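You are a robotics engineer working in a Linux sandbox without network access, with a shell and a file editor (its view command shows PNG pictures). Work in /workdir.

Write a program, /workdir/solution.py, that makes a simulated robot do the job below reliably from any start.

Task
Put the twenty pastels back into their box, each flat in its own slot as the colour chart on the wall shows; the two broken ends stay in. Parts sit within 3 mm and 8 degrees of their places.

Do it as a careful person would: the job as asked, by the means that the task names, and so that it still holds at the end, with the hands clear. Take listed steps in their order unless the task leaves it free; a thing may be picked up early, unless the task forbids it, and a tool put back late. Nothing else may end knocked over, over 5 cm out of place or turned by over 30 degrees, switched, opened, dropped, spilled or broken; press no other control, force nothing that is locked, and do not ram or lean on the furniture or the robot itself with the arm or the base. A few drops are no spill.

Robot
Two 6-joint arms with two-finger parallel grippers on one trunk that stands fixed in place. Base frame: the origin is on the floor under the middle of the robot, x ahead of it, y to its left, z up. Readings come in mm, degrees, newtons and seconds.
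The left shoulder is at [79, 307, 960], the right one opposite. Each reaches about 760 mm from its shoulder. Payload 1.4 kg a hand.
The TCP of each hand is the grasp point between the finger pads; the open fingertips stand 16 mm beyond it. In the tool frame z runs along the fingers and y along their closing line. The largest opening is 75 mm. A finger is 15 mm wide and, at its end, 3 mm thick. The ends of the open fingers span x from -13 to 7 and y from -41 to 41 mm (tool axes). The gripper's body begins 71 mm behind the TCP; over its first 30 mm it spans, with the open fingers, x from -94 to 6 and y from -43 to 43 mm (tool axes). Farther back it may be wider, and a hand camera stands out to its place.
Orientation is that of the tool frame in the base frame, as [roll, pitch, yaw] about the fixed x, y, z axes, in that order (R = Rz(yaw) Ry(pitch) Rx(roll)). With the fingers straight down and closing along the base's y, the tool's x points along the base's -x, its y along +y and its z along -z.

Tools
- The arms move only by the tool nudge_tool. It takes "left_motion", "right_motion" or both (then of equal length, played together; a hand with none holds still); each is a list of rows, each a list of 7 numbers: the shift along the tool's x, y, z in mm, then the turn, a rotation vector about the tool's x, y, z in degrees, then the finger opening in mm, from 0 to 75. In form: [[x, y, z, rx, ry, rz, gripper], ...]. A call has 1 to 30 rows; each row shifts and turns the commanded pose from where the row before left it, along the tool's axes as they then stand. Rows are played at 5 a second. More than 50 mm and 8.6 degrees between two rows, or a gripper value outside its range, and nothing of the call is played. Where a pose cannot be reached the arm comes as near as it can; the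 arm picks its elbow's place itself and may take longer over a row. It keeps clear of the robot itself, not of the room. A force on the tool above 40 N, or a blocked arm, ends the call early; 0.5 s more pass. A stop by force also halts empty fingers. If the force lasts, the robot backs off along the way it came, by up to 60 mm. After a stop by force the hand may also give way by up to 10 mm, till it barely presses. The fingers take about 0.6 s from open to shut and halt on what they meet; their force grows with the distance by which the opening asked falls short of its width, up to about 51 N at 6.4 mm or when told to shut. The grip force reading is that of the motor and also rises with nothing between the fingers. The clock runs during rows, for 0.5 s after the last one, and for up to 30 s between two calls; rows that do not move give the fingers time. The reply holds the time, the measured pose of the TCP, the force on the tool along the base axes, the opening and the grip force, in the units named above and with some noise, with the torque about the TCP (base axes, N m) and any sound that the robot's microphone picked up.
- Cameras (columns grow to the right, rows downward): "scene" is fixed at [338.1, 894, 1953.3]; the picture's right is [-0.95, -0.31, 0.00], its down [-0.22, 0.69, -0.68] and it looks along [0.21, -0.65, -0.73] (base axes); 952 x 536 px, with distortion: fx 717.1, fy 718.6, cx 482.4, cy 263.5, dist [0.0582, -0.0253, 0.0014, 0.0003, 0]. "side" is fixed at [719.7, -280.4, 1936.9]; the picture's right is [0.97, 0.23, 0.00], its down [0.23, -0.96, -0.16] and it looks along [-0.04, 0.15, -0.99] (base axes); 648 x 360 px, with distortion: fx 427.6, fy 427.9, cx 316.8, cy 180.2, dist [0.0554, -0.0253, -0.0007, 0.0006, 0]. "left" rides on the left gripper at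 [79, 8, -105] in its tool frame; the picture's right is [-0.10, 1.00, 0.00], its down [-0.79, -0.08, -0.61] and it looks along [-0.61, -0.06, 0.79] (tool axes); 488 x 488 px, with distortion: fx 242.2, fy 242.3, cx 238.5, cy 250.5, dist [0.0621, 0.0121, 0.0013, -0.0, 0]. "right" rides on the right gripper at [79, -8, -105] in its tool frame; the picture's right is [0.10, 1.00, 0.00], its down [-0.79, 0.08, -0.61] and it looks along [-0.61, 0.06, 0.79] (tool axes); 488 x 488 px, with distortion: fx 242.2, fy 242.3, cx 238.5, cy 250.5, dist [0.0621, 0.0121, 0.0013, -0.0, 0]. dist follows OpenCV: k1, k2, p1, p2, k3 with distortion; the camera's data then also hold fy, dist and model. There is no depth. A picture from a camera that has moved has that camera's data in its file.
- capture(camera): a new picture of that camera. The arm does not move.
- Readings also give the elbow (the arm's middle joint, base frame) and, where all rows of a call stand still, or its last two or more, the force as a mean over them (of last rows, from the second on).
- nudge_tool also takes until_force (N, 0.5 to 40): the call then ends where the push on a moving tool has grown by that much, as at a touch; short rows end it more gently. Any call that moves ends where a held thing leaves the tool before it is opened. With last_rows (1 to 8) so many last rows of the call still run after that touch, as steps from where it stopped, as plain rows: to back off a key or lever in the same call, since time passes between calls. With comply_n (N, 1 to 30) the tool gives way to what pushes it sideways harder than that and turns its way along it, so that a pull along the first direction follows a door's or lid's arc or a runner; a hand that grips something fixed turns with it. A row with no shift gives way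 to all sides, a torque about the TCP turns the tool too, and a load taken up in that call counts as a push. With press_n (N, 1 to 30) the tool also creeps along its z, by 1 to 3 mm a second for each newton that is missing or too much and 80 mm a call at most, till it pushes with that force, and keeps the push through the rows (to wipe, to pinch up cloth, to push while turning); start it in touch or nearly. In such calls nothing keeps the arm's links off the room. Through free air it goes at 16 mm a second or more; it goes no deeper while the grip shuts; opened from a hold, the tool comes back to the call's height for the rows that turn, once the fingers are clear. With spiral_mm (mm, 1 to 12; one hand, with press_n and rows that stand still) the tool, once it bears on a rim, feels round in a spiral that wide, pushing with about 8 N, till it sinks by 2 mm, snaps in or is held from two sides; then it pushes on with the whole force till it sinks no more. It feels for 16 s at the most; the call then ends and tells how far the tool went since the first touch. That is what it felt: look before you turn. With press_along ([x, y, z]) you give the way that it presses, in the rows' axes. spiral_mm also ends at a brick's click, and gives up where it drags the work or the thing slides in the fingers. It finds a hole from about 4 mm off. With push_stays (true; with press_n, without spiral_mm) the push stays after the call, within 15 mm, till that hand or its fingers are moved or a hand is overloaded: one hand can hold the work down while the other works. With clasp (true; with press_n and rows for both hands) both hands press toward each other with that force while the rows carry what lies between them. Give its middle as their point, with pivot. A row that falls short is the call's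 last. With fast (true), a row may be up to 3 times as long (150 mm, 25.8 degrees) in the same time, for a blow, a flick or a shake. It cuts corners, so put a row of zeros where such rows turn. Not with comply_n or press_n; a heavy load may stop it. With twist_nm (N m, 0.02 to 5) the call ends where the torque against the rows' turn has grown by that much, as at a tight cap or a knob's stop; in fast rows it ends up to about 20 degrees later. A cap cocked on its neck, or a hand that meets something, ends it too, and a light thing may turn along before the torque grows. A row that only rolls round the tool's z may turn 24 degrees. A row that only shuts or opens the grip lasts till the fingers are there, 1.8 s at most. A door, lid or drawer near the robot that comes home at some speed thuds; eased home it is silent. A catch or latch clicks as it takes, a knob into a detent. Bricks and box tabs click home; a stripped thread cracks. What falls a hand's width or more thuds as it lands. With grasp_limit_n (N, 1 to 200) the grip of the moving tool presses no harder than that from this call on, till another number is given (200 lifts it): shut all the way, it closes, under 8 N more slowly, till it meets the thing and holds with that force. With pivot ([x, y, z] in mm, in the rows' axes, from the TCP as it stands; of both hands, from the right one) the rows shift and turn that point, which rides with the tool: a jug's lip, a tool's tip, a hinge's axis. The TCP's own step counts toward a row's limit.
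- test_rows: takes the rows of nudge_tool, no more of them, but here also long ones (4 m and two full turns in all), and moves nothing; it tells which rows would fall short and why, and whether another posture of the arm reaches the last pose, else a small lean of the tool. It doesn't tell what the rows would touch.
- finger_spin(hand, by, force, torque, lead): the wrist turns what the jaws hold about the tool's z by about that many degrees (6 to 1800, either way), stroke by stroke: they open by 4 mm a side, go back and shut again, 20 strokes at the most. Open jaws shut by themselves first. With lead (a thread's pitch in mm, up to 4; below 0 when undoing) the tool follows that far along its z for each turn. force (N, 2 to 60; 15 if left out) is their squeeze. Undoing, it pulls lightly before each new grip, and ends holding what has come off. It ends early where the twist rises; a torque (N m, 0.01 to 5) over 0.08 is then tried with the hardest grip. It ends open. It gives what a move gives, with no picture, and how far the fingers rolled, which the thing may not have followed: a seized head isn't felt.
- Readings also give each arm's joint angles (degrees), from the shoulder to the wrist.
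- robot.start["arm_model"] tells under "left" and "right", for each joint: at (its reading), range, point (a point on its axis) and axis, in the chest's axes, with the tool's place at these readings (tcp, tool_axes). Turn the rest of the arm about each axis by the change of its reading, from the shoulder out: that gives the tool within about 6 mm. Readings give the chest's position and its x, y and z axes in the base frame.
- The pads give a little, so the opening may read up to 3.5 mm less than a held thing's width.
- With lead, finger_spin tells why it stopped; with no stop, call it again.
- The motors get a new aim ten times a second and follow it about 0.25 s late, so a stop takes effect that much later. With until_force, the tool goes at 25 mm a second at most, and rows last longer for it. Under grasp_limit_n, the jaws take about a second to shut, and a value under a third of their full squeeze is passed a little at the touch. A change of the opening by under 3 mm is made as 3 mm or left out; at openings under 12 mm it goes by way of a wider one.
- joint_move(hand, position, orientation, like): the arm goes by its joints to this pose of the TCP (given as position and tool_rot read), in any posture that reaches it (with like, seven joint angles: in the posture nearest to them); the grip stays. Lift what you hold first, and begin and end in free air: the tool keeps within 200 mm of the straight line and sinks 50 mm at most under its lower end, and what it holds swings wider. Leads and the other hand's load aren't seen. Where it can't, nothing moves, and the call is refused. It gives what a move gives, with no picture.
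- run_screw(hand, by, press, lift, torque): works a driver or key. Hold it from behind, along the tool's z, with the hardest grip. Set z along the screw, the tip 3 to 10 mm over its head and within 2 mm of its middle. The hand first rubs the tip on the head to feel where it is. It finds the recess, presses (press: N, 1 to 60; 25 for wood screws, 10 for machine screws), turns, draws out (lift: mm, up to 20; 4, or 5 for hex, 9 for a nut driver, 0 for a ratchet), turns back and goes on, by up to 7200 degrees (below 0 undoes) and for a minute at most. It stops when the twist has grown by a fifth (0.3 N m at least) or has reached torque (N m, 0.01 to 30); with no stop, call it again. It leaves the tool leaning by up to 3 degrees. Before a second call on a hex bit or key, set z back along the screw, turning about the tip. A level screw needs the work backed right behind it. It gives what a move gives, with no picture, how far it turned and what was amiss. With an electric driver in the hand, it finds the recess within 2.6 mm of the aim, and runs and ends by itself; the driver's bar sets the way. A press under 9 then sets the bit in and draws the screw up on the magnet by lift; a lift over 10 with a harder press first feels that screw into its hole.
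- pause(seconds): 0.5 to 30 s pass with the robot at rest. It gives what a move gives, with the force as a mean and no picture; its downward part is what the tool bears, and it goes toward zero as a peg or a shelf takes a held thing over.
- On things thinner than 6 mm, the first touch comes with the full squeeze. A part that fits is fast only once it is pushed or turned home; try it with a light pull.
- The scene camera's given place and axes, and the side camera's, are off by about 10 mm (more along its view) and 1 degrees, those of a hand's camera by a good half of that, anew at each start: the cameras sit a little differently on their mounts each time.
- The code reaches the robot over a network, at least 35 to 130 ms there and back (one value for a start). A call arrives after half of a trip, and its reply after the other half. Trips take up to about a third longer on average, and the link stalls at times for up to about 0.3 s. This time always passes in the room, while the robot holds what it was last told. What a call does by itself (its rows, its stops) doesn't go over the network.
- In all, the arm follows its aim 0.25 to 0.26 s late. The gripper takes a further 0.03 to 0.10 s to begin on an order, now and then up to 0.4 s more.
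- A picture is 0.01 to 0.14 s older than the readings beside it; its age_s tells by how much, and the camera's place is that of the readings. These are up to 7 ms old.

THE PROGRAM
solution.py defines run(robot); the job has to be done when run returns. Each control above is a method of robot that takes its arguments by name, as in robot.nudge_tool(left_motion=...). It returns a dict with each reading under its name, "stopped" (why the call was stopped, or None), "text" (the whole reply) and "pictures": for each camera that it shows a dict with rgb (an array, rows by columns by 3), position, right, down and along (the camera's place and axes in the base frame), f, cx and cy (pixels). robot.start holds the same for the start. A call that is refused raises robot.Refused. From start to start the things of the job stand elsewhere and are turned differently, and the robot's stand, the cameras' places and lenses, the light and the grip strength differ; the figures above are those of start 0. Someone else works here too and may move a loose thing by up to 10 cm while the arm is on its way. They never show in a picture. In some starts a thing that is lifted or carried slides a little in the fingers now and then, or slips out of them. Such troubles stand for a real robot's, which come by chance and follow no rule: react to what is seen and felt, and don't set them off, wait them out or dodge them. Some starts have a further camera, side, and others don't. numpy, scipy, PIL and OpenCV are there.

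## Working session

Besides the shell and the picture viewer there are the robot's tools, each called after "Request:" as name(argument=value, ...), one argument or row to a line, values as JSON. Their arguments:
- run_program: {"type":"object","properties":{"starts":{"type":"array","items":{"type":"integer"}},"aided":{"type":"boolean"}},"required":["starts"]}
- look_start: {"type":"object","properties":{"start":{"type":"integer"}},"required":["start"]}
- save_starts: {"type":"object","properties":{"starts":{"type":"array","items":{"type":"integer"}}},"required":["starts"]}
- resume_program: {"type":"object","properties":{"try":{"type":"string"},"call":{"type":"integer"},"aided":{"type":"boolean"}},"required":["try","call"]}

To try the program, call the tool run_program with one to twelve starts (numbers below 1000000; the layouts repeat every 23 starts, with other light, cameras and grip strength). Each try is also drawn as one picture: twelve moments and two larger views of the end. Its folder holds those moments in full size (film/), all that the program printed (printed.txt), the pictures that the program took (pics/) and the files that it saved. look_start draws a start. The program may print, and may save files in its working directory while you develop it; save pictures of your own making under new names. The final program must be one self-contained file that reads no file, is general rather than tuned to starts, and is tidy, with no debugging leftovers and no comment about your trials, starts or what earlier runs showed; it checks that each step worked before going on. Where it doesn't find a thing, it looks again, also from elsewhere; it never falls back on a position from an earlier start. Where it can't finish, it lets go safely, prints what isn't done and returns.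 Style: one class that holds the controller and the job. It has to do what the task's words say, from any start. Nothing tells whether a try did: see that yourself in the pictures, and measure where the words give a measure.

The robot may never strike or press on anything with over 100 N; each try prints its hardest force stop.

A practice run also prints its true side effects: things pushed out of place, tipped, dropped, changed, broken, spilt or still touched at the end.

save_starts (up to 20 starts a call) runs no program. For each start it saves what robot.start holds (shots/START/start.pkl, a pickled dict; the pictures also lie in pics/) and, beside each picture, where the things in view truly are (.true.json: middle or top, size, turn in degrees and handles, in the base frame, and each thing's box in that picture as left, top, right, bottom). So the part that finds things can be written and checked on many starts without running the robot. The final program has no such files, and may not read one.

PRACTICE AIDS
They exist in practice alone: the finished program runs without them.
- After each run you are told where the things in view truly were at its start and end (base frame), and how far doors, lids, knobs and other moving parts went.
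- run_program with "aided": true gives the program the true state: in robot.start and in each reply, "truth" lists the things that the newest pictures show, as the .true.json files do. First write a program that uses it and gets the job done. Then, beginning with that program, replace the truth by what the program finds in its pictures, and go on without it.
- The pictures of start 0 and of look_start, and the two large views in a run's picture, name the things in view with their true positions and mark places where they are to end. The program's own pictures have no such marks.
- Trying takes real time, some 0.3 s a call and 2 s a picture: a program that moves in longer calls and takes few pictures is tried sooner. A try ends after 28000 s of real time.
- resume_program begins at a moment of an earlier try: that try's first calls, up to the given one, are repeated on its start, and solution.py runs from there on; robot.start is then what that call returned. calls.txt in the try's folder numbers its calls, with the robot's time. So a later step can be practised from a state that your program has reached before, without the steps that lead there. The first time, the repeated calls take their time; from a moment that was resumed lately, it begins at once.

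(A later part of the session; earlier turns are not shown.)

```bash
cd /workdir; cat p7_act.py
```

```text
    # ------------------------------------------------------------------ handling the pastels

    def approach(self, pastel, grasp):
        """Bring the open fingers over the pastel, and its pose up to date from there."""
        arm = grasp.arm
        self.use(arm)
        for _ in range(3):
            expected, pastel.last = pastel.pose, pastel.pose[:3, 3]
            self.travel(arm, raised(self.grasp_pose(expected, grasp), 30), self.grasp_opening(pastel, grasp)[0])
            view = self.look(arm)
            if height_of(expected) > SIDE:
                before = self.box
                self.track_box(view)
                pastel.pose = self.box @ inverse(before) @ expected
            seen = self.find_near(view, pastel)
            if height_of(expected) < SIDE and self.box_distance(self.box, expected[:3, 3]) < pastel.size / 2 + 15:
                beside = self.find_near(self.without_box(view), pastel)
                seen = seen if beside is None else beside
            if seen is not None or height_of(expected) < SIDE:
                pastel.pose = seen
            if pastel.pose is None:
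                pastel.misses.append(expected)
                break
            if self.grasp_ease(pastel.pose, grasp) < -2.2:
                raise Mishap(f'the {pastel.name} pastel lies out of reach for this grasp')
            if apart(pastel.pose, expected) < 12 and pastel.pose[:2, 0] @ expected[:2, 0] > 0.97:
                return
        raise Mishap(f'the {pastel.name} pastel is not where it was')

    def pick(self, pastel, grasp):
        arm = grasp.arm
        pastel.fumbles += 1
        self.approach(pastel, grasp)
        order = self.prime(arm)
        origin, pastel.pose = pastel.pose, None
        goal, opening, on_table = self.grasp_pose(origin, grasp), arm.opening, height_of(origin) < SIDE
        if not on_table:
            tips = apply(inverse(self.box) @ goal, [(0, side * (opening / 2 + 4), 0) for side in (-1, 1)])[:, :2]
            goal[:3, 3] -= self.box[:3, :2] @ (tips - tips.clip(2 - BOX, BOX - 2)).sum(0).clip(-4, 4)
            pastel.entered = apart(origin, self.on_slot(pastel)) < 20
        for attempt in range(6):
            self.settle(arm, raised(goal, 0 if on_table else -2), on_table)
            miss = arm.tip[:3, 3] - goal[:3, 3]
            self.say('settle', miss, arm.lag)
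            if ((abs(miss[2]) < 1.1 + 0.2 * attempt if on_table else miss[2] < 0.3 + 0.8 * attempt)
                    and np.hypot(*miss[:2]) < 3.5 + 0.5 * attempt):
                break
            self.rise(arm, height_of(goal) + 24)
        else:
            raise Mishap(f'the fingers do not get down beside the {pastel.name} pastel')
        widths = pastel.size + np.arange(1, -3, -1) if grasp.turn % 180 else [SIDE] if on_table else [DIAGONAL, SIDE]
        level = inverse(self.grasp_pose(origin, make_grasp(arm, grasp.turn, grasp.lean))) @ origin
        arm.held = Record(pastel=pastel, grasp=grasp, origin=origin, pose=level)
        if not self.grip(arm, [order + round(width - SIDE) for width in widths]):
            arm.held = None
            self.fingers(arm, opening)
            self.rise(arm, CARRY)
            pastel.misses.append(origin)
            raise Mishap(f'the fingers have missed the {pastel.name} pastel')
        arm.held.pose = frame(level[:3, :3], apply(inverse(arm.tip), origin[:3, 3]) * (1, 0, 1))
        self.rise(arm, height_of(goal) + 36)
        self.check_hold(arm)
        pastel.entered, pastel.fumbles = False, 0

    def prime(self, arm):
        """The order that makes the fingers press lightly on a pastel.

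        They move in whole millimetres from where they stand, and a hard grip crushes it. Each long stroke shifts that
        grid, so they are shut and opened till it suits."""
        opening = arm.opening
        for attempt in range(18):
            if 0.75 - 0.1 * (attempt // 6) < arm.width % 1 < 0.96:
                self.say('primed', attempt, arm.width)
                return 7.43 + arm.width % 1
            self.play(arm, [arm.aim] * 3, [0, 75 if attempt % 4 == 3 else 45, opening - (attempt + 1) % 3])
        return 8.35

    def grip(self, arm, orders):
        """Shut the fingers to these openings in turn, till they hold something."""
        for order in orders:
            if order + 3.5 > arm.width:
                self.fingers(arm, order + 5)
            self.fingers(arm, order)
            self.say('grip', order, arm.width, arm.grip)
            if self.holds(arm):
                return True
        return False

    @staticmethod
    def holds(arm):
        return arm.grip > 4

    def check_hold(self, arm):
        if not self.holds(arm):
            arm.lost = arm.tip[:3, 3]
            raise Mishap(f'the {arm.held.pastel.name} pastel is not properly in the fingers')

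    def lay(self, arm, pose):
        pastel, tip = arm.held.pastel, pose @ inverse(arm.held.pose)
        self.travel(arm, raised(tip, 25))
        self.settle(arm, raised(tip, -1), False)
        laid = arm.tip @ arm.held.pose
        self.say('lay', height_of(laid) - 5)
        self.fingers(arm, min(arm.width + 16, 75))
        arm.held, pastel.pose = None, flat(*laid[:2, 3], yaw_of(laid), TABLE + SIDE / 2)
        self.rise(arm, 40)

    def ferry(self, pastel):
        """Move a pastel to a spot that is out of the box's way, and from where it can be put in."""
        grasp, spot = self.plan_ferrying(pastel)
        self.say('FERRY', pastel.name, grasp.arm.hand, grasp.turn, grasp.lean, grasp.roll, pastel.pose[:3, 3], spot[:2, 3])
        self.pick(pastel, grasp)
        grasp.arm.held.origin = spot
        self.lay(grasp.arm, spot)

    def hover(self, arm, place, heading=(0, 0, -1)):
        """Bring the hand to this pose over the box, and the box's pose up to date from there; gives the picture."""
        for _ in range(3):
            self.settle(arm, self.box @ place, True, heading)
            view = self.look(arm)
            self.track_box(view)
            if apart(arm.tip, self.box @ place) < 8:
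                break
        return view

    def dip(self, arm, entry, shift, heading):
        """Lower the held pastel's outer end onto its slot; gives how far off that end is seen to be."""
        hold = arm.held.pose @ flat(0, 0, arm.held.grasp.turn, 0)
        self.settle(arm, self.box @ frame(position=shift) @ entry.pose @ inverse(hold), False, heading)
        self.check_hold(arm)
        self.rep(arm, entry, 'read')
        view = self.look(arm)
        self.track_box(view)
        self.centre_hold(view)
        self.rep(arm, entry, 'dip')
        hold = arm.held.pose @ flat(0, 0, arm.held.grasp.turn, 0)
        return apply(inverse(self.box) @ arm.tip @ hold @ inverse(entry.pose), entry.point) - entry.point

    def press(self, arm, entry, off):
        """Press the low end down into the slot; gives how high over the foam the pastel's axis then is at the fingers."""
        held = arm.held
        aside = self.box[:3, 1] * entry.outward * (BACK - entry.outward * off[1] + 3) * entry.short
        slide = [frame(position=part * aside) @ raised(arm.tip, part * max(-4.5 - off[2], -0.5)) for part in np.linspace(0.2, 1, 5)]
        down = [raised(slide[-1] if entry.short else arm.tip, part * min(-7 - off[2], -3)) for part in (0.3, 0.6, 1)]
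        self.push(arm, slide * entry.short + down, 3)
        self.rep(arm, entry, 'press')
        hold = held.pose @ flat(0, 0, held.grasp.turn, 0)
        return apply(inverse(self.box) @ arm.tip @ hold, (held.grasp.shift, 0, 0))[2] - FOAM

    def enter(self, arm):
        """Get the outer end of the held pastel into its slot, and let go of it there."""
        held, pastel = arm.held, arm.held.pastel
        entry = self.make_entry(pastel, held.grasp)
        self.say('INSERT', pastel.name, arm.hand, held.grasp.lean, int(held.grasp.shift))
        over = raised(entry.pose @ inverse(held.pose @ flat(0, 0, held.grasp.turn, 0)), 16)
        self.travel(arm, self.box @ raised(over, 20))
        # A short one comes in from the inner side, so that it cannot drag the broken end out of its place.
        heading = 0.3 * entry.short * entry.outward * self.box[:3, 1] - (0, 0, 1)
        self.centre_hold(self.hover(arm, over, heading))
        if self.entry_ease(self.box, pastel, held.grasp) < -3:
            raise Mishap(f'the slot of the {pastel.name} pastel is out of reach')
        shift, presses = np.array([0, 0, -4.0 - entry.short]), 0
        for attempt in range(14):
            off = self.dip(arm, entry, shift, heading)
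            if (abs(off[0]) < 0.5 + 0.02 * attempt and abs(off[1]) < (1.2 if pastel.worn else 3)
                    and off[2] < (-3.3 if entry.short else -1.7) + 0.1 * attempt):
                height = self.press(arm, entry, off)
                self.say('pressed', height)
                if height < (1.2 + 0.4 * presses if entry.short else 2):
                    self.fingers(arm, 20)
                    arm.held, pastel.entered, pastel.misses = None, True, []
                    return self.rise(arm, FOAM + 30)
                presses += 1
            shift[:2] -= (0.5 if attempt < 3 else 0.3) * off[:2].clip(-2, 2)
            self.rise(arm, over[2, 3])
            if presses == 3:
                break
        raise Mishap(f'the {pastel.name} pastel does not go into its slot')

    def on_slot(self, pastel):
        return self.box @ flat(*pastel.slot, 90, FOAM + SIDE / 2)

    def shove(self, arm, pastel, lean, beyond):
        """Push the pastel's raised end along until it drops, by opening the fingers behind it."""
        self.settle(arm, self.box @ raised(self.slot_pose(pastel, -BEHIND, lean), 3), False)
        place = apply(inverse(self.box), arm.tip[:3, 3])
        gap = (pastel.slot[1] - place[1]) * np.sign(pastel.slot[1]) - pastel.slot_length / 2
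        self.say('   shove from', place[0] - pastel.slot[0], gap, place[2] - FOAM, arm.hand, lean, self.true(pastel))
        reach = 2 * (gap + beyond - 3)
        self.fingers(arm, reach / 2, reach, 0)

    def pat(self, arm, pastel, lean, force):
        """Press the pastel down near its inner end; tells whether it feels level with the foam."""
        place = self.box @ self.slot_pose(pastel, 11, lean)
        self.push(arm, [raised(arm.tip, 10), raised(arm.tip, 20), raised(place, 23)])
        self.settle(arm, raised(place, -5), False)
        height = apply(inverse(self.box) @ arm.tip, FINGER[0, :4])[:, 2].min()
        if force and height > FOAM + 1.6:
            self.push(arm, [raised(arm.tip, -3), raised(arm.tip, -6)], force)
            height = apply(inverse(self.box) @ arm.tip, FINGER[0, :4])[:, 2].min()
        self.say('PAT', pastel.name, height, force, self.true(pastel, True))
        self.rise(arm, FOAM + 30)
        return height < FOAM + 1.6

    def face(self, pastel):
        """Bring a hand with shut fingers over this pastel's slot; gives the arm, its lean and its pose for looking."""
        arm, lean = self.find_shover(pastel)
        over = raised(self.slot_pose(pastel, -BEHIND, lean), 25)
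        self.use(arm)
        self.travel(arm, self.box @ raised(over, 20), 0)
        return arm, lean, over

    def seat(self, pastel):
        """Get a pastel that has entered its slot to lie flat in it; failing that, note where it is to be picked up."""
        arm, lean, over = self.face(pastel)
        level = False
        for attempt in range(4):
            state = self.slot_state(self.hover(arm, over), pastel)
            self.say('STATE', pastel.name, state, self.dbg[0], self.true(pastel))
            if state == 'flat' and (level or pastel.colour[2] > 0):
                pastel.home = True
                return
            if attempt == 3 or state != 'raised' and attempt > 1 - level:
                break
            if state == 'raised' and not level and (attempt or not pastel.worn):
                self.shove(arm, pastel, lean, 2 + attempt)
            level = self.pat(arm, pastel, lean, 3 * attempt)
            self.push(arm, [self.box @ raised(over, 18)])
        pastel.entered, pastel.last = False, self.on_slot(pastel)[:3, 3]
        pastel.pose = None if state == 'empty' and level else self.on_slot(pastel)
        raise Mishap(f'the {pastel.name} pastel does not lie flat in its slot')

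    def search(self, pastel):
        """Look for a pastel around where it last was, on the box, and then all over the table."""
        views = []
        places = [self.box[:3, 3]] if pastel.last is None else [pastel.last, self.box[:3, 3]]
        for yaw, place in product((0, 70, -70), places):
            views.append(self.watch(place, yaw))
            self.identify(views)
            if pastel.pose is not None:
                return
        found = [seen for view in views for seen in self.sightings(view, [pastel], FOAM)
                 if self.unlike(pastel, seen.colour, seen.length) < 4 and all(apart(seen.pose, miss) > 10 for miss in pastel.misses)]
        if not found or self.box_distance(self.box, places[0]) > 0 or pastel.last is None:
            for arm in self.arms:
                self.identify(self.sweep(arm))
                if pastel.pose is not None:
                    return
        if found:
            pastel.pose = min(found, key=lambda seen: self.unlike(pastel, seen.colour, seen.length) + 10 * seen.misfit).pose
            return
        raise Mishap(f'the {pastel.name} pastel is nowhere to be seen')

    # ------------------------------------------------------------------ handling the box

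    def track_box(self, view):
        """Bring the box's pose up to date from a close picture."""
        box = self.fit_box([view], self.box)
        if box is None:
            self.box_lost = True
            raise Mishap('the box is not where it was')
        self.say('box', apply(inverse(self.box), box[:3, 3])[:2], height_of(box), yaw_of(box) - yaw_of(self.box), self.share, 'drift', apply(inverse(self.work), box[:3, 3])[:2], yaw_of(box) - yaw_of(self.work))
        self.box = box

    def find_box(self):
        views = []
        for yaw in (0, 60, -60):
            views.append(self.watch(self.box[:3, 3], yaw))
            box = self.fit_box(views, self.box)
            box = self.fit_box(views, self.spot_box(views)) if box is None else box
            if box is not None:
                self.box, self.box_lost = flattened(box), False
                return
        raise Mishap('the box is nowhere to be seen')

    def confirm_box(self, arm):
        """Before the fingers go down to the box: if it doesn't show where it was, have it looked for once more."""
        box = self.fit_box([self.look(arm)], self.box)
        self.say('confirm', self.share, None if box is None else apart(box, self.box))
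        self.box_doubted = not self.box_doubted and (box is None or apart(box, self.box) > 20)
        if self.box_doubted:
            raise Mishap('the box is not where it was')

    def stroke(self, start, goal, along, height, choice):
        """The arm, and its poses from first to last, for leading the box by both fingertips at this place of it."""
        def tip(box, lean):
            return box @ tool_pose((along, 0, height + 6 * np.sin(np.radians(lean))), 0, lean)

        options = []
        for arm in self.arms:
            leans = [next((lean for lean in choice if self.ease(arm, tip(box, lean)) > 0), None) for box in (start, goal)]
            if None not in leans:
                options.append((sum(leans) - 0.01 * arm.side * start[1, 3], arm, leans))
        if not options:
            raise Mishap('the box is out of reach')
        _, arm, leans = min(options, key=lambda option: option[0])
        change = inverse(start) @ goal
        return arm, [tip(start @ frame(turn(part * turn_of(change[:3, :3])), part * change[:3, 3]), np.interp(part, (0, 1), leans))
                     for part in np.linspace(0, 1, int(apart(start, goal) / 11) + 2)]

    def pull_box(self):
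        """Draw the box near, with a fingertip in each slot of its front row."""
        arm, tips = self.stroke(self.box, self.work @ flat(-8, 0, 0, 0), self.pastels[9].slot[0] + 5, FOAM - 5, range(30, 47, 2))
        self.use(arm)
        self.travel(arm, raised(tips[0], 30), 64)
        self.confirm_box(arm)
        self.settle(arm, raised(tips[0], -5), False)
        self.box_moved = True
        self.push(arm, [raised(tip, -7) for tip in tips])
        self.say('pulled', arm.hand, arm.tip[:3, 3] - tips[-1][:3, 3])
        self.fingers(arm, 64)
        self.rise(arm, CARRY)
        self.box = self.work
        self.find_box()

    def push_box(self):
        """Slide the box back to where it stood, with both fingertips on its front wall."""
        arm, tips = self.stroke(self.box @ flat(-12, 0, 0, 0), self.home, -BOX[0] - 5, 8, [*range(14, 47, 2), *range(12, -9, -2)])
        self.use(arm)
        self.travel(arm, raised(tips[0], 30), 70)
        self.confirm_box(arm)
        self.settle(arm, tips[0])
        self.push(arm, tips)
        self.say('pushed', arm.hand, arm.tip[:3, 3] - tips[-1][:3, 3])
        self.push(arm, [tips[-1] @ frame(position=(0, 0, -back)) for back in (10, 25)])
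        self.rise(arm, CARRY)
        self.box = self.home
        self.find_box()
```

```bash
cd /workdir; cat p8_job.py; cat p5_move.py
```

```text
    # ------------------------------------------------------------------ the job

    def attempt(self, step, *arguments):
        """Do a step; after a mishap, get the hands empty."""
        try:
            step(*arguments)
        except (Mishap, self.robot.Refused) as mishap:
            self.say('MISHAP', str(mishap))
            for arm in self.arms:
                self.empty(arm)

    def empty(self, arm):
        """Lay down what the hand still holds, or note where it was lost."""
        for _ in range(3):
            if arm.held is None:
                return
            if arm.grip < 3:
                arm.held.pastel.last = arm.lost
                break
            try:
                self.lay(arm, arm.held.origin)
            except (Mishap, self.robot.Refused):
                continue
        arm.held = None
        self.fingers(arm, 40)

    def take_stock(self):
        views = self.survey()
        self.identify(views)
        rough = self.spot_box(views)
        self.box = self.fit_box(views, rough)
        if self.box is None:
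            self.box = rough
            self.find_box()
        self.home = self.box = flattened(self.box)
        self.map_table(views)
        self.plan_work()
        self.say('missing', [p.name for p in self.pastels if p.pose is None], self.home[:2, 3], self.work[:2, 3])

    def in_lane(self, pastel):
        if pastel.pose is None:
            return not pastel.home and not pastel.entered
        return min(self.box_distance(box, apply(pastel.pose, self.corners(pastel.size))).min() for box in self.lane()) < 17

    def blocking(self):
        return [pastel for pastel in self.pastels if pastel.tries < 4 and self.in_lane(pastel)]

    def clear(self, pastel):
        pastel.tries += 1
        if pastel.pose is None:
            self.search(pastel)
        if self.in_lane(pastel):
            self.ferry(pastel)

    def clear_lane(self):
        while blocking := self.blocking():
            self.attempt(self.clear, min(blocking, key=lambda pastel: (pastel.tries, self.crowding(pastel))))

    def fetch_box(self):
        """Clear the way, and draw the box to where the hands reach all of its slots."""
        for _ in range(6):
            self.clear_lane()
            self.identify([self.watch((self.box[:3, 3] + self.work[:3, 3]) / 2)])
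            self.find_box()
            if not self.box_moved and apart(self.box, self.home) > 20:
                self.home = self.box
                self.plan_work()
            if not self.blocking():
                self.mark()
                self.attempt(self.pull_box)
            self.say('box off', apply(inverse(self.work), self.box[:3, 3]), yaw_of(self.box) - yaw_of(self.work))
            if self.box_moved and apply(inverse(self.work), self.box[:3, 3])[0] < 20:
                break
        self.staged = self.box

    def strayed(self):
        """Whether the box has moved or turned too far while it was being filled."""
        change = inverse(self.staged) @ self.box
        return apart(self.staged, self.box) > 45 or abs(yaw_of(change)) > 10

    def square_box(self):
        """Set the box straight again, by sliding it back and drawing it near anew."""
        self.say('SQUARE')
        self.staged = None
        for pastel in self.pastels:
            pastel.tries = 0
        self.clear_lane()
        self.return_box()
        self.fetch_box()

    def crowding(self, pastel):
        """How awkward it is to take this pastel next: for its neighbours, or for a change of hands."""
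        if pastel.pose is None:
            return 0
        room = self.loose_room(apply(pastel.pose, [(0, -15, 0), (0, 15, 0)]), pastel, [self.box]).min()
        return max(8 - room, 0) - 0.004 * self.busy.side * pastel.pose[1, 3]

    def advance(self, loose):
        """Put the handiest of these pastels into its slot, or at least bring it nearer to that."""
        drift = apply(inverse(self.work), self.box[:3, 3])[1]
        loose.sort(key=lambda pastel: 5 * pastel.tries + self.crowding(pastel) + 0.15 * drift * np.sign(pastel.slot[1])
                   - 12 * (pastel.pose is None)
                   - 99 * (pastel.entered or pastel.pose is not None and height_of(pastel.pose) > SIDE))
        pastel = loose[0]
        pastel.tries += 1
        if self.box_lost:
            self.find_box()
        if not pastel.entered:
            if pastel.pose is None:
                self.search(pastel)
            grasp = self.plan_placing(pastel)
            if grasp is None:
                return self.ferry(pastel)
            self.pick(pastel, grasp)
            self.enter(grasp.arm)
        self.seat(pastel)

    def review(self):
        """Look at the filled slots once more; a pastel that doesn't show flat in its own is taken up again."""
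        unseen = [pastel for pastel in self.pastels if pastel.home]
        while unseen:
            first = min(unseen, key=lambda pastel: abs(pastel.slot[0] - max(other.slot[0] for other in unseen) + 19))
            arm, _, over = self.face(first)
            view = self.hover(arm, over)
            states = {pastel.index: self.slot_state(view, pastel) for pastel in unseen if abs(pastel.slot[0] - first.slot[0]) < 45}
            self.say('REVIEW', first.name, {self.pastels[k].name: s for k, s in states.items()})
            first.home = states[first.index] == 'flat'
            unseen = [pastel for pastel in unseen if pastel is not first and states.get(pastel.index) != 'flat']
            self.rise(arm, CARRY)

    def fill_box(self):
        for pastel in self.pastels:
            pastel.tries = 0
        squarings = 0
        for last in (False, True):
            while loose := [pastel for pastel in self.pastels if not pastel.home and pastel.tries < 10]:
                self.mark()
                if squarings < 3 and (self.staged is None or self.strayed()) and not any(pastel.entered for pastel in loose):
                    squarings += 1
                    self.attempt(self.square_box)
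                else:
                    self.attempt(self.advance, loose)
            if not last:
                self.mark()
                self.attempt(self.review)

    def return_box(self):
        for _ in range(6):
            self.find_box()
            self.say('box from home', apply(inverse(self.home), self.box[:3, 3]), yaw_of(self.box) - yaw_of(self.home))
            if apart(self.box, self.home) < 25:
                return
            self.mark()
            self.attempt(self.push_box)

    def withdraw(self):
        for arm in self.arms:
            self.empty(arm)
            self.travel(arm, self.around(arm, *REST), 75)

    def run(self):
        for step in (self.take_stock, self.fetch_box, self.fill_box, self.return_box, self.withdraw):
            if self.home is not None or step in (self.take_stock, self.withdraw):
                try:
                    step()
                except (Mishap, self.robot.Refused) as mishap:
                    print('Broke off a step:', mishap)
        left = [pastel.name for pastel in self.pastels if not pastel.home]
        print('Not in their slots: ' + ', '.join(left) if left else 'All twenty pastels are in their slots.')
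        if self.home is not None and apart(self.box, self.home) > 40:
            print('The box is not back in its place.')
    # ------------------------------------------------------------------ moving

    def note(self, arm, reply):
        """Take over what a move's reply says about this arm."""
        arm.q = self.read_joints(arm, reply)
        arm.slack = np.where(np.abs(arm.q - arm.aim) > 0.15, np.tanh((arm.q - arm.aim) / 0.3), arm.slack)
        arm.width, arm.grip = reply[arm.hand + '_gripper_width'], reply[arm.hand + '_gripper_force']
        arm.tip = self.tip_pose(arm, arm.q, arm.slack)

    def jump(self, arm, q):
        """Go by the joints; afterwards the robot's aim is known for certain."""
        arm.aim, pose = q, self.chain(arm, q)[0]
        self.note(arm, self.robot.joint_move(hand=arm.hand, position=pose[:3, 3].tolist(), like=np.insert(q, 2, 0).tolist(),
                                             orientation=Rotation.from_matrix(pose[:3, :3]).as_euler('xyz', True).tolist()))

    def play(self, arm, aims, opening=None, **options):
        """Send joint aims as rows. If the robot breaks off, the hand is raised and Mishap tells of it."""
        rows, openings = [], np.broadcast_to(arm.opening if opening is None else opening, len(aims)).astype(float).tolist()
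        for aim, arm.opening in zip(np.clip(aims, arm.limits[:, 0] + 0.7, arm.limits[:, 1] - 0.7), openings):
            step = inverse(self.chain(arm, arm.aim)[0]) @ self.chain(arm, aim)[0]
            shift, spin = step[:3, 3], turn_of(step[:3, :3])
            count = int(max(np.linalg.norm(shift) / 48, np.degrees(np.linalg.norm(spin)) / 8.4)) + 1
            rows += [[*np.round(np.r_[shift @ turn(spin * k / count), np.degrees(spin)] / count, 4).tolist(), arm.opening]
                     for k in range(count)]
            arm.aim = aim
        for first in range(0, len(rows), 30):
            reply = self.robot.nudge_tool(**{arm.hand + '_motion': rows[first:first + 30]}, **options)
            self.note(arm, reply)
            trouble = reply['stopped'] or next((name for name in reply if 'out of reach' in name), None)
            if trouble:
                arm.lost = arm.tip[:3, 3]
                self.jump(arm, self.nearest_joints(arm, raised(arm.tip, max(CARRY - height_of(arm.tip), 0))))
                raise Mishap(f'the {arm.hand} arm was stopped: {trouble}')

    def way(self, arm, start, goal, pace=5.0):
        """Aims from one set of joint angles to another, with the fingertips' height changing evenly."""
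        count = int((np.abs(goal - start) / (0.8, 1, 1, 1.2, 1.2, 1.6)).max() / pace) + 1
        low, high = (self.tip_pose(arm, q)[2, 3] for q in (start, goal))
        aims = []
        for part in np.arange(1, count) / count:
            tip = self.tip_pose(arm, start + part * (goal - start))
            aims.append(self.nearest_joints(arm, raised(tip, low + part * (high - low) - tip[2, 3])))
        return aims + [goal]

    def route(self, arm, goal):
        """Aims that take the hand up to the carrying height, across, and down to these joint angles."""
        stops = [arm.aim]
        for q in (arm.aim, goal):
            tip = self.tip_pose(arm, q)
            if height_of(tip) < CARRY - 5:
                stops.append(self.nearest_joints(arm, raised(tip, CARRY - height_of(tip))))
        stops.append(goal)
        return [aim for a, b in zip(stops, stops[1:]) for aim in self.way(arm, a, b)]

    def travel(self, arm, tip, opening=None):
        q = self.nearest_joints(arm, tip)
        aims = self.route(arm, q)
        self.play(arm, aims[:-1] + [q + arm.lag * np.sign(q - ([arm.aim] + aims)[-2])], opening)
        self.jump(arm, arm.aim)

    def settle(self, arm, tip, free=True, heading=(0, 0, -1)):
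        """Go the last bit to a pose: each joint takes a run-up and is aimed beyond its goal by what friction keeps back."""
        change = self.nearest_joints(arm, tip) - arm.q
        short = np.abs(change) < 1
        way = np.sign(np.where(short, 0.05 + heading @ self.jacobian(*self.chain(arm, arm.q))[:3], change))
        q = self.nearest_joints(arm, tip, -0.8 * way)
        start = np.where(short, q - way, arm.q)
        back = [start - way * arm.lag * short] * 2
        parts = np.minimum(np.linspace(0, 1, 6)[:, None] * (2.5, 1, 1, 1, 2.5, 2.5), 1)
        self.play(arm, back + list(start + parts * (q - start) + way * arm.lag) + [q + way * arm.lag])
        if free:
            arm.lag = np.clip(arm.lag + 0.2 * np.clip((q - arm.q) * way, -0.6, 0.6), 0.5 * LAG, 1.7 * LAG)

    def push(self, arm, tips, force=0.0):
        """Lead the hand through these poses, with the joints' friction made up for; at the last it presses down."""
        aims, last, way = [], arm.q, np.zeros(6)
        for tip in tips:
            q = self.nearest_joints(arm, tip, arm.slack)
            way, last = np.clip(way + (q - last) / 0.2, -1, 1), q
            aims.append(q + arm.lag * way)
        end, points, axes = self.chain(arm, last)
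        down = -self.jacobian(end @ frame(position=(0, 0, TIP)), points, axes)[2]
        self.play(arm, aims + [aims[-1] + part * np.degrees(force * down) / STIFFNESS for part in (0.5, 1)])

    def rise(self, arm, height, opening=None):
        q = self.nearest_joints(arm, raised(arm.tip, height - height_of(arm.tip)))
        lag = arm.lag * np.clip((q - arm.q) / 0.5, -1, 1)
        self.play(arm, [aim + lag for aim in self.way(arm, arm.q, q, 1.5) + [q]], opening)

    def fingers(self, arm, *openings):
        """Let the arm rest where it is, and then move the fingers through these openings."""
        if np.abs(arm.aim - arm.q).max() > 0.15:
            self.play(arm, [arm.q] * 2)
        self.play(arm, [arm.aim] * len(openings), openings)

    @staticmethod
    def around(arm, bearing, distance, height, yaw, lean, roll):
        """A pose given from the arm's foot, mirrored for the left arm."""
        angle = np.radians(-arm.side * bearing)
        place = arm.point[0, :2] + distance * np.array([np.cos(angle), np.sin(angle)])
        return tool_pose((*place, TABLE + height), -arm.side * (bearing + yaw), lean, -arm.side * roll)

    def look(self, arm):
        picture = self.robot.capture(camera=arm.hand)['pictures'][arm.hand]
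        q = self.refine_joints(arm, arm.q, self.picture_pose(picture) @ inverse(arm.mount))
        arm.q, arm.tip = q, self.tip_pose(arm, q, arm.slack)
        return Record(arm=arm, q=q, slack=arm.slack, rgb=np.asarray(picture['rgb']), tones=None, tip=arm.tip,
                      pose=self.camera_pose(arm, q, arm.slack), clear=self.clear_mask(arm, arm.width))

    def use(self, arm):
        """Get the other arm out of this one's way."""
        self.busy = arm
        for other in self.arms:
            if other is not arm and apart(other.tip, self.around(other, *REST)) > 40:
                self.travel(other, self.around(other, *REST))

    def sweep(self, arm):
        self.use(arm)
        views = []
        for pose in SURVEY:
            self.travel(arm, self.around(arm, *pose), 75)
            views.append(self.look(arm))
        return views

    def survey(self):
        """Look over the table with both hands, and calibrate the arms and their cameras from the pictures."""
        views = []
        for arm in self.arms:
            self.jump(arm, self.nearest_joints(arm, self.around(arm, *REST)))
        for arm in self.arms:
            own = self.sweep(arm)
            self.find_fingers(arm, own)
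            for view in own:
                view.pose, view.clear = self.camera_pose(arm, view.q, view.slack), self.clear_mask(arm, 75)
            arm.wood = np.median([self.wood_tone(view)[:2] for view in own], 0)
            views += own
        views = self.calibrate(views)
        for arm in self.arms:
            arm.tip = self.tip_pose(arm, arm.q, arm.slack)
        return views

    def watch(self, place, yaw=0):
        """A picture of this place of the table from the nearer arm, with the hand turned by that angle."""
        arm = min(self.arms, key=lambda arm: np.hypot(*(place[:2] - arm.point[0, :2])))
        x, y = place[:2] - arm.point[0, :2]
        bearing, distance = -arm.side * np.degrees(np.arctan2(y, x)), np.hypot(x, y)
        poses = [self.around(arm, bearing, max(distance - short, 300), 105, yaw, lean, 0)
                 for short in range(0, 600, 25) for lean in ((0, 10, 20, 30) if yaw == 0 else (0,))]
        self.use(arm)
        self.travel(arm, next((pose for pose in poses if self.ease(arm, pose) > 1), poses[-1]), 75)
        return self.look(arm)
```

```bash
cd /workdir; cat p4_box.py; cat p1_arm.py; cat harness.py; cat mk.py; cat x4.py; cat dev.py
```

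```text
    # ------------------------------------------------------------------ seeing the box and the table

    def table_map(self, views, height):
        """Tones of all views laid on one level plane, as a weighted mean, with each cell's place."""
        total, weights = 0, 1e-6
        for view in views:
            tones, clear, grid = self.plan_view(view, self.tones(view), flat(560, 0, 0, height), (400, 660), 4)
            way = view.pose[:3, 3] - grid
            weight = clear * (way[..., 2] / np.linalg.norm(way, axis=2)) ** 6
            total, weights = total + np.clip(tones, -2, 2) * weight[..., None], weights + weight
        return total / weights[..., None], weights > 1e-3, grid

    def spot_box(self, views):
        """The rough pose of the box: the darkest oblong of its size that hasn't the wood's hue."""
        tones, seen, grid = self.table_map(views, TABLE + FOAM)
        dark = np.float32(seen * np.where((tones[..., 2] < -0.7) & (tones[..., 1] < -0.3) & (tones[..., 1] > -1.4), 1, -1))
        wood = np.float32(seen & (np.abs(tones[..., :2]) < (0.2, 0.3)).all(2))
        cells = np.stack(np.meshgrid(*[np.arange(-160, 161, 4)] * 2, indexing='ij'), -1)
        best = (-np.inf,)
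        for yaw in range(-40, 41, 2):
            out = (np.abs(cells @ flat(0, 0, yaw)[:2, :2]) - BOX).max(2)
            score = (cv2.filter2D(dark, -1, np.float32(out < 0), borderType=cv2.BORDER_CONSTANT)
                     + cv2.filter2D(wood, -1, np.float32((out > 0) & (out < 24)), borderType=cv2.BORDER_CONSTANT))
            best = max(best, (score.max(), yaw, score.argmax()))
        return flat(*grid.reshape(-1, 3)[best[2], :2], best[1])

    def box_edges(self, eye):
        """Points of the box's outline and of the slots' edges that show from this place, each with its way to the light."""
        def oblong(middle, half, height, counts):
            return [(*(middle + half * (normal + part * np.eye(2)[1 - axis])), height, *normal, 0)
                    for axis in (0, 1) for normal in (np.eye(2)[axis], -np.eye(2)[axis])
                    for part in np.linspace(-1, 1, 2 * counts[axis] + 1)[1::2]]

        outline = oblong(0, BOX, RIM, (14, 22))
        empty = [edge for pastel in self.pastels if not pastel.home
                 for edge in oblong(pastel.slot, np.array([SLOT_WIDTH, pastel.slot_length]) / 2, FOAM, (4, 1))]
        filled = [edge for pastel in self.pastels if pastel.home and pastel.colour[2] > -0.4
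                  for edge in oblong(pastel.slot, np.array([SIDE, pastel.size]) / 2, FOAM, (3, 1))]
        points, normals = np.split(np.array(outline + empty + filled), 2, axis=1)
        outer, bright = np.arange(len(points)) < len(outline), np.arange(len(points)) >= len(outline + empty)
        facing = ((points - eye) * normals).sum(1)
        points[outer & (facing < 0), 2] = 0
        normals[bright] *= -1
        over_rim = points + (eye - points) * (RIM - FOAM) / (eye[2] - FOAM)
        shows = outer | ((bright | (facing > 0.15 * eye[2])) & (np.abs(over_rim[:, :2]) < BOX - 4).all(1))
        return points[shows], normals[shows], outer[shows]

    def edge_profiles(self, view, box, offsets):
        """For each edge point in sight, how steeply the picture brightens at these offsets from it."""
        eye = apply(inverse(box), view.pose[:3, 3])
        points, normals, outer = self.box_edges(eye)
        along = np.cross((0, 0, 1), normals)
        where = self.pixels(view, apply(box, points[:, None, None] + offsets[:, None, None] * normals[:, None, None]
                                        + np.linspace(-3, 3, 5)[:, None] * along[:, None, None]))[..., ::-1].T
        clear = map_coordinates(view.clear, where, order=0).min(0).T > 0
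        light = (view.rgb / np.float32(255)) ** GAMMA
        red, green, blue = (map_coordinates(light[..., k], where, order=1).mean(0).T for k in range(3))
        levels = red + (green + blue) * ~outer[:, None]
        slope = gaussian_filter1d(levels, 2.0, order=1)
        reddening = maximum_filter1d(gaussian_filter1d((red - blue) / (red + blue + 0.003), 2.0, order=1), 7)
        contrast = np.where(outer[:, None], 2 * reddening, slope / (gaussian_filter1d(levels, 4.0) + 0.003)) * clear
        way = points - eye
        weight = np.minimum(1, 170 * eye[2] / (way ** 2).sum(1)) * clear[:, len(offsets) // 2]
        push = np.c_[normals[:, :2], -(way * normals).sum(1) / way[:, 2]]
        lever = np.c_[push, np.radians(np.cross(points, push))]
        keep = weight > 0.25
        return [part[keep] for part in (slope, contrast, weight, lever, outer, points)]

    def all_profiles(self, views, box, offsets):
        return map(np.concatenate, zip(*[self.edge_profiles(view, box, offsets) for view in views]))

    def refine_box(self, views, box):
        """Fit the box's pose to the edges close by; with it comes the share of them that agree."""
        moved = np.zeros(6)
        for half in (3.5, 2.5, 1.5, 1.5):
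            offsets = np.arange(-half - 2, half + 2.1, EDGE_STEP)
            slope, contrast, weight, lever, outer, points = self.all_profiles(views, box, offsets)
            peak = 8 + slope[:, 8:-8].argmax(1)
            good = (peak > 8) & (peak < len(offsets) - 9) & (contrast[np.arange(len(peak)), peak] > np.where(outer, 0.06, 0.03))
            if good.sum() < 15 or outer.sum() < 8:
                return 0.0, box
            change = fit(lambda x: ((lever @ x - offsets[peak])[good] * weight[good], (moved + x) / BOX_SPREAD),
                         np.zeros(6), 0.1 + 0.15 * half, 4)
            box, moved = box @ twist(change), moved + change
        agree = np.where(outer, contrast[:, 8:-8].max(1) > 0.1 * weight, good & (np.abs(lever @ change - offsets[peak]) < 1))
        ends = outer & (np.abs(lever[:, 0]) > 0.5)
        shares = [(weight @ (agree & group) + 0.6) / (weight @ group + 1) for group in (~outer, outer & ~ends, ends)]
        self.dbg = Record(points=points, outer=outer, good=good, agree=agree, moved=moved, lever=lever, shares=shares)
        return np.mean(shares) * (min(shares) > 0.4), box

    def slide_box(self, views, box):
        """The pose within two centimetres of this one at which the box's edges show most strongly."""
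        offsets = np.arange(-31, 31.1, EDGE_STEP)
        _, contrast, weight, lever, outer, points = self.all_profiles(views, box, offsets)
        gain = maximum_filter1d(np.clip(contrast, 0, np.where(outer, 0.3, 0.1)[:, None]), 5) * weight[:, None]
        shifts, best = np.array(list(product(range(-21, 22), repeat=2))), (-1,)
        for yaw in np.linspace(-7, 7, 22):
            index = np.round((shifts @ lever[:, :2].T + yaw * lever[:, 5] - offsets[0]) / EDGE_STEP).astype(int)
            total = gain[np.arange(len(gain)), index.clip(0, len(offsets) - 1)].sum(1)
            best = max(best, (total.max(), *shifts[total.argmax()], yaw))
        return box @ flat(*best[1:], 0)

    def fit_box(self, views, box):
        """The box's pose from its edges, looked for around the given one; None where they don't fit."""
        fits = [self.refine_box(views, flattened(box))]
        if fits[0][0] < 0.85:
            fits.append(self.refine_box(views, self.slide_box(views, flattened(box))))
        share, box = max(fits, key=lambda found: found[0])
        self.share = share
        return box if share > 0.7 else None

    def find_edge(self, view, pose, points, way, first, last):
        """How far from these points of a thing, along that way, the picture's colour changes most steeply."""
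        offsets = np.arange(first - 1, last + 1.05, 0.1)
        where = self.pixels(view, apply(pose, np.array(points) + offsets[:, None, None] * way))[..., ::-1].T
        light = (view.rgb / np.float32(255)) ** GAMMA
        profiles = [map_coordinates(light[..., k], where, order=1).mean(0) for k in range(3)]
        return offsets[10 + np.linalg.norm(gaussian_filter1d(profiles, 5, order=1), axis=0)[10:-10].argmax()]

    def centre_hold(self, view):
        """Bring up to date how far off the hand's middle the fingers hold a pastel, going by its two upper edges."""
        arm, held = view.arm, view.arm.held
        end = held.pastel.size / 2
        places = np.sign(held.pose[0, 0]) * np.linspace(9 - held.grasp.shift, min(end - 1.5, 19 - held.grasp.shift), 12)
        right, left = [self.find_edge(view, view.tip @ held.pose, [(x, y, SIDE / 2) for x in places], (0, 1, 0), -2.5, 2.5)
                       for y in (-SIDE / 2, SIDE / 2)]
        if abs(left - right) < 0.55 and not held.pastel.worn:
            arm.offsets.append(held.pose[1, 3] + held.pose[1, 1] * (left + right) / 2)
        held.pose[1, 3] = np.median(arm.offsets[-9:] or [0])

    def slot_state(self, view, pastel):
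        """What a slanting view from the front shows of a pastel in its slot, going by where its far edge appears."""
        span = pastel.size * (0.7 if pastel.worn else 1)
        edges = np.array([self.find_edge(view, self.box, [(*pastel.slot + (0, part * span), FOAM) for part in parts],
                                         (1, 0, 0), 2.5, 11) for parts in np.linspace(-0.3, 0.3, 27).reshape(3, 9)])
        colour, foam = [self.top_colour(view, raised(self.on_slot(pastel), -SIDE) @ flat(0, -behind, 0, 0), span)
                        for behind in (0, 9.5)]
        self.dbg = edges, colour, foam
        if colour is None or foam is None:
            return 'hidden'
        if np.sort(np.abs(edges - 5.2))[2 - pastel.worn] > 1.6:
            return 'raised'
        return 'flat' if self.unlike(pastel, colour) < 6 and colour[2] > foam[2] - 0.2 else 'empty'
    # ------------------------------------------------------------------ kinematics

    def make_arm(self, hand):
        start = self.robot.start
        model = start['arm_model'][hand]
        axes, origin = np.array(start['chest axes']).T, np.array(start['chest position'])
        axis = np.array(model['axis'])[JOINTS] @ axes.T
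        arm = Record(hand=hand, side=1 if hand == 'left' else -1, at=np.array(model['at'])[JOINTS],
                     limits=np.array(model['range'], float)[JOINTS],
                     point=np.array(model['point'])[JOINTS] @ axes.T + origin,
                     axis=axis / np.linalg.norm(axis, axis=1)[:, None],
                     tool=frame(Rotation.from_matrix(axes @ np.array(model['tool_axes']).T).as_matrix(),
                                axes @ np.array(model['tcp']) + origin),
                     errors=ERROR_MEAN, opening=75.0)
        picture = start['pictures'][hand]
        arm.mount = inverse(self.read_pose(arm, start)) @ self.picture_pose(picture)
        arm.eye = frame(position=(0, 0, -TIP)) @ arm.mount
        arm.focal = np.array([picture['f'], picture.get('fy', picture['f'])])
        arm.centre = np.array([picture['cx'], picture['cy']])
        arm.size = picture['rgb'].shape[:2]
        arm.dist = np.array(picture.get('dist', np.zeros(5)), float)
        arm.q = arm.aim = self.read_joints(arm, start)
        arm.slack, arm.lag, arm.wood, arm.held, arm.offsets = np.zeros(6), LAG, WOOD, None, []
        tool, points, axes = self.chain(arm, np.array([0, 0, 90, 90, 90, 0]))
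        wrist = np.r_[points[5, :2], points[4, 2]]
        arm.wrist = apply(inverse(tool), wrist)
        arm.links = np.diff([*points[:4], wrist], axis=0)[:, [0, 2]]
        arm.signs = np.sign([axes[0, 2], 1, 1, 1, axes[4, 0], axes[5, 2]])
        return arm

    @staticmethod
    def read_pose(arm, reply):
        return frame(Rotation.from_euler('xyz', reply[arm.hand + '_tool_rot'], degrees=True).as_matrix(),
                     reply[arm.hand + '_position'])

    @staticmethod
    def picture_pose(picture):
        axes = np.array([picture[name] for name in ('right', 'down', 'along')]).T
        return frame(Rotation.from_matrix(axes).as_matrix(), picture['position'])

    def read_joints(self, arm, reply):
        return self.refine_joints(arm, np.array(reply[arm.hand + '_joint angles'])[JOINTS], self.read_pose(arm, reply))

    def refine_joints(self, arm, coarse, pose):
        """Joint angles made to agree with a pose reading, which has finer steps."""
        end, points, axes = self.chain(arm, coarse)
        slope = self.jacobian(end, points, axes)
        return coarse + np.linalg.solve(slope.T @ slope + 0.05 * np.eye(6), slope.T @ self.gap(end, pose))

    @staticmethod
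    def chain(arm, q):
        """The tool's pose as the motors read it, with a point on each joint's axis and that axis."""
        rotation, shift, points, axes = np.eye(3), np.zeros(3), [], []
        for point, axis, angle in zip(arm.point, arm.axis, np.radians(q - arm.at)):
            points.append(rotation @ point + shift)
            axes.append(rotation @ axis)
            rotation = rotation @ turn(axis * angle)
            shift = points[-1] - rotation @ point
        return frame(rotation, shift) @ arm.tool, np.array(points), np.array(axes)

    @staticmethod
    def jacobian(end, points, axes):
        return np.radians(np.vstack([np.cross(axes, end[:3, 3] - points).T, 200 * axes.T]))

    @staticmethod
    def gap(pose, goal):
        return np.r_[goal[:3, 3] - pose[:3, 3], 200 * turn_of(goal[:3, :3] @ pose[:3, :3].T)]

    def tip_pose(self, arm, q, slack=np.zeros(6), errors=None):
        """Where the point between the fingertips truly is: the readings corrected for offsets, sag and backlash."""
        base, offsets, sag, backlash, _ = np.split(arm.errors if errors is None else errors, [6, 11, 14, 20])
        shoulder, elbow, wrist = np.sin(np.radians(np.cumsum(q[1:4])))
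        load = np.array([0.55 * shoulder + 0.35 * elbow + 0.1 * wrist, 0.75 * elbow + 0.25 * wrist, wrist])
        true = q + np.r_[0, offsets] + np.r_[0, sag * load, 0, 0] + backlash * slack
        foot = frame(position=arm.point[0])
        return foot @ twist(base) @ inverse(foot) @ self.chain(arm, true)[0] @ frame(position=(0, 0, TIP))

    def camera_pose(self, arm, q, slack=np.zeros(6), errors=None):
        errors = arm.errors if errors is None else errors
        return self.tip_pose(arm, q, slack, errors) @ twist(errors[20:]) @ arm.eye

    @staticmethod
    def ideal_joints(arm, tool):
        """Joint angles for a pose of the TCP, elbow up, or those that stretch the arm toward it."""
        x, y, z = apply(tool, arm.wrist) - arm.point[0]
        bearing = np.arctan2(y, x)
        pitch, roll, spin = Rotation.from_matrix(turn((0, 0, -bearing)) @ tool[:3, :3] @ DOWN).as_euler('YXZ')
        shoulder, upper, fore, hand = arm.links
        reach = np.array([np.hypot(x, y), z]) - shoulder - hand[1] * np.array([np.sin(pitch), np.cos(pitch)])
        a, b, c = np.linalg.norm([upper, fore, reach], axis=1)
        bend = np.arccos(np.clip((c * c - a * a - b * b) / (2 * a * b), -1, 1))
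        first = np.arctan2(*reach) - np.arctan2(b * np.sin(bend), a + b * np.cos(bend))
        second = bend - np.arctan2(*fore)
        return np.degrees([bearing, first, second, pitch - first - second, roll, spin]) * arm.signs + (0, 0, 90, 90, 90, 0)

    def nearest_joints(self, arm, tip, slack=np.zeros(6)):
        tool = tip @ frame(position=(0, 0, -TIP))
        for _ in range(3):
            q = self.ideal_joints(arm, tool)
            tool = self.chain(arm, q)[0] @ inverse(self.tip_pose(arm, q, slack)) @ tip
        return self.ideal_joints(arm, tool)

    @staticmethod
    def stand_room(tip):
        return (apply(tip, BULGES)[:, [0, 2]] - STAND).max(1).min()

    def ease(self, arm, tip):
        """How many degrees the joints have to spare at this pose of the fingertips; below zero it is out of reach."""
        q = self.nearest_joints(arm, tip)
        return min(*(q - arm.limits[:, 0] - 3), *(arm.limits[:, 1] - 3 - q), (q[2] - STRAIGHT_ELBOW) / 2,
                   self.stand_room(tip) / 2)


import pickle, time, traceback
np.set_printoptions(suppress=True, linewidth=220, formatter={'float': lambda x: f'{x:.2f}'})
LIMIT=1700
class Limit(Exception): pass
class Spy:
    def __init__(s, robot): s.r=robot; s.start=robot.start; s.Refused=robot.Refused; s.log=[]; s.n=0; s.last=robot.start
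    def __getattr__(s, name):
        def call(**k):
            if len(s.log)>=LIMIT: raise Limit()
            r=getattr(s.r,name)(**k); s.n+=1
            s.log.append((s.n,name,k,{a:b for a,b in r.items() if a not in('pictures','text') and (a!='truth' or name=='capture')}))
            s.truth=r.get('truth')
            if r.get('heard'):
                print(f'[{s.n} 0s] HEARD',r['heard'])
                if 'crash' in str(r['heard']): s.broke=True
            if 'time_s' in r and name!='capture': s.last=r
            return r
        return call
class Dev(PastelJob):
    views=[]; marks={}
    def look(s, arm):
        v=PastelJob.look(s,arm); v.n=s.robot.n; v.truth=s.robot.log[-1][3].get('truth'); v.box=getattr(s,'box',None); v.homes=[p.home for p in s.pastels]; v.held=arm.held and (arm.held.pastel.index,arm.held.pose.copy()); v.width=arm.width
        for u in s.views[-40:-30]: u.tones=None
        s.views.append(v); return v
    def search(s,pastel):
        if s.robot.__dict__.get('broke') and pastel.tries>2: pastel.tries=99; raise Mishap('given up '+pastel.name)
        PastelJob.search(s,pastel)
    def say(s,*a): print(f'[{s.robot.n} {s.robot.last.get("time_s",0):.0f}s]',*[f'{x:.2f}' if isinstance(x,float) else x for x in a])
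    def rep(s,arm,entry,what):
        hold=arm.held.pose@flat(0,0,arm.held.grasp.turn,0); P=inverse(s.box)@arm.tip@hold; off=apply(P@inverse(entry.pose),entry.point)-entry.point
        s.say('  ',what,'off',off,'mid',P[2,3],'rot',np.degrees(turn_of(P[:3,:3]@entry.pose[:3,:3].T)),'w',arm.width,arm.grip,'b',arm.held.pose[1,3],s.true(arm.held.pastel,what=='press'))
    def true(s,pastel,fresh=False):
        if 'truth' not in s.robot.start: return ''
        T=s.robot.truth; return ''.join(f"T z={t['centre'][2]:.0f} tilt={t['tilt']} foot={t['foot_top_z'][0]-760:.0f}" for t in T or [] if t['name']==pastel.name+' pastel')
    def state(s): return {k:v for k,v in s.__dict__.items() if k not in('robot','dbg')}
    def mark(s): s.marks[s.robot.n]=pickle.dumps(s.state())
    def dump(s):
        for v in s.views: v.tones=None
        pickle.dump(dict(views=s.views,log=s.robot.log,state=s.state(),marks=s.marks),open('dev.pkl','wb'))
def run(robot):
    if RESUME: j=Dev.__new__(Dev); j.robot=Spy(robot)
    else: j=Dev(Spy(robot))
    try:
        if RESUME:
            import base64,zlib; j.robot.n=RESUME[0]; j.__dict__.update(pickle.loads(zlib.decompress(base64.b64decode(RESUME[1]))))
        experiment(j)
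    except Limit: print('call limit')
    except Exception: traceback.print_exc(file=__import__('sys').stdout)
    finally: j.dump(); print('\n'.join(['.'*150]*14))
import sys,pickle,base64,zlib
from dev import source
s=source()+open('harness.py').read()+open(sys.argv[1]).read()
R=None
if len(sys.argv)>2:
    n=int(sys.argv[3]); R=(n,base64.b64encode(zlib.compress(pickle.load(open(sys.argv[2]+'/dev.pkl','rb'))['marks'][n])).decode())
s+=f'\nRESUME={R!r}\n'; compile(s,'s','exec'); open('solution.py','w').write(s)

def experiment(j): j.run()
import pickle,sys,time,glob,os
from PIL import Image
def source():
    parts=sorted(glob.glob('/workdir/p[0-9]*_*.py')); s=open(parts[0]).read()
    s=s.replace("\n\n\ndef turn(vector)","\n"+open('/workdir/consts.py').read()+"\n\ndef turn(vector)",1)
    return s+''.join(open(p).read() for p in parts[1:])
open('/workdir/v/_src.py','w').write(source()); exec(compile(source(),'/workdir/v/_src.py','exec'))
np.set_printoptions(suppress=True,linewidth=220,formatter={'float':lambda x:f'{x:6.2f}'})
def oldlog(path):
    L=pickle.load(open(path+'/log.pkl','rb')); j=PastelJob.__new__(PastelJob); j.robot=Record(start=L[0][2]); j.arms=[j.make_arm(h) for h in HANDS]
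    import kin
    V=[]; last=L[0][2]; C=None; A={h:kin.Arm(last,h) for h in HANDS}
    for n,k,r in L:
        if 'left_position' in r: last=r; C=k.get('C')
        for a in j.arms:
            if n=='capture' and a.hand in r['pictures']:
                q=j.refine_joints(a,j.read_joints(a,last),j.picture_pose(r['pictures'][a.hand])@inverse(a.mount)); qc=np.degrees(A[a.hand].ik(C[a.hand],np.radians(q))[0]); sl=np.tanh((q-qc)/.3)
                V.append(Record(arm=a,q=q,qc=qc,slack=sl,rgb=r['pictures'][a.hand]['rgb'],pose=j.camera_pose(a,q),truth=r.get('truth'),width=last[a.hand+'_gripper_width']))
    for a in j.arms:
        j.find_fingers(a,[v for v in V if v.arm is a and v.width>70][:12])
    for v in V: v.clear=j.clear_mask(v.arm,v.width); v.pose=j.camera_pose(v.arm,v.q,v.slack)
    return j,V
def show(ims,name='a',cols=None):
    if isinstance(ims,list):
        cols=cols or len(ims); ims=ims+[ims[0]*0]*(-len(ims)%cols); ims=np.vstack([np.hstack(ims[i:i+cols]) for i in range(0,len(ims),cols)])
    Image.fromarray(np.clip(ims,0,255).astype(np.uint8)).save(f'/workdir/v/{name}.png')
RUNS=[f'runs/007_start{s}' for s in range(101,109)]+['runs/006_start0','runs/006_start35']
def truth_of(V):
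    T={}
    for v in V:
        for t in v.truth or []: T[t['name'].replace(' pastel','')]=t
    return T
def calibrated(r):
    if not os.path.exists(r+'/cal.pkl'):
        j,V=oldlog(r); W=j.calibrate([v for v in V if v.width>70][:24]); pickle.dump((j.arms,W,j.dbg),open(r+'/cal.pkl','wb'))
    j=PastelJob.__new__(PastelJob); j.arms,W,j.dbg=pickle.load(open(r+'/cal.pkl','rb')); return j,W
def prep(j,W):
    for a in j.arms:
        a.wood=np.array([.39,.56]); U=[v for v in W if v.arm is a]
        a.wood=np.median([j.wood_tone(v)[:2] for v in U],0)
        for v in U: v.tones=None
def similarity(A,B):
    M,_=cv2.estimateAffinePartial2D(np.float32(A),np.float32(B),method=cv2.LMEDS); return M
def outline(im,j,v,pose,L,z=1,col=(255,255,255),off=(0,0)):
    c=(j.pixels(v,apply(pose,j.corners(L)))+.5-off)*z-.5; cv2.polylines(im,[np.round(cv2.convexHull(c.astype(np.float32))*16).astype(np.int32)],True,col,1,cv2.LINE_AA,4); return tuple(c.max(0).astype(int))
def mkp(j): j.pastels=[Record(name=n,colour=np.array(c),length=L,slot=np.array([x,y],float),slot_length=sl,home=False,pose=None) for n,c,L,x,y,sl in CHART]
def load(r):
    D=pickle.load(open(glob.glob(f'/workdir/runs/{r}*')[0]+'/dev.pkl','rb')); j=PastelJob.__new__(PastelJob); j.__dict__.update(D['state']); return j,{v.n:v for v in D['views']},D['log']
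def bright(im,g=.6): return (255*(im/255)**g).astype(np.uint8)
def trace(j,L):
    C={}; Q={}; out=[]
    for n,name,k,r in L:
        if name=='joint_move': C[k['hand']]=frame(Rotation.from_euler('xyz',k['orientation'],degrees=True).as_matrix(),k['position'])
        for a in j.arms:
            rows=k.get(a.hand+'_motion')
            if rows:
                A=[j.ideal_joints(a,C[a.hand])]
                for row in rows: C[a.hand]=C[a.hand]@twist(row[:6]); A.append(j.ideal_joints(a,C[a.hand]))
                out.append(Record(n=n,arm=a,aims=np.array(A),q0=Q[a.hand],q=j.ideal_joints(a,j.read_pose(a,r)),r=r))
            if a.hand+'_position' in r and name!='capture': Q[a.hand]=j.ideal_joints(a,j.read_pose(a,r))
    return out

def scatter(x,y,title='',w=330,h=260,c=None):
    im=np.full((h,w,3),255,np.uint8); x,y=np.asarray(x,float),np.asarray(y,float); (x0,x1),(y0,y1)=np.percentile(x,[1,99]),np.percentile(y,[1,99])
    for k,(a,b) in enumerate(zip(x,y)): cv2.circle(im,(int(15+(a-x0)/(x1-x0)*(w-30)),int(h-15-(b-y0)/(y1-y0)*(h-45))),2,(0,0,200) if c is None or not c[k] else (220,0,0),-1)
    cv2.putText(im,f'{title} x[{x0:.1f},{x1:.1f}] y[{y0:.1f},{y1:.1f}]',(3,14),0,.42,(0,0,0),1); im[-1]=im[:,-1]=0; return im
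```

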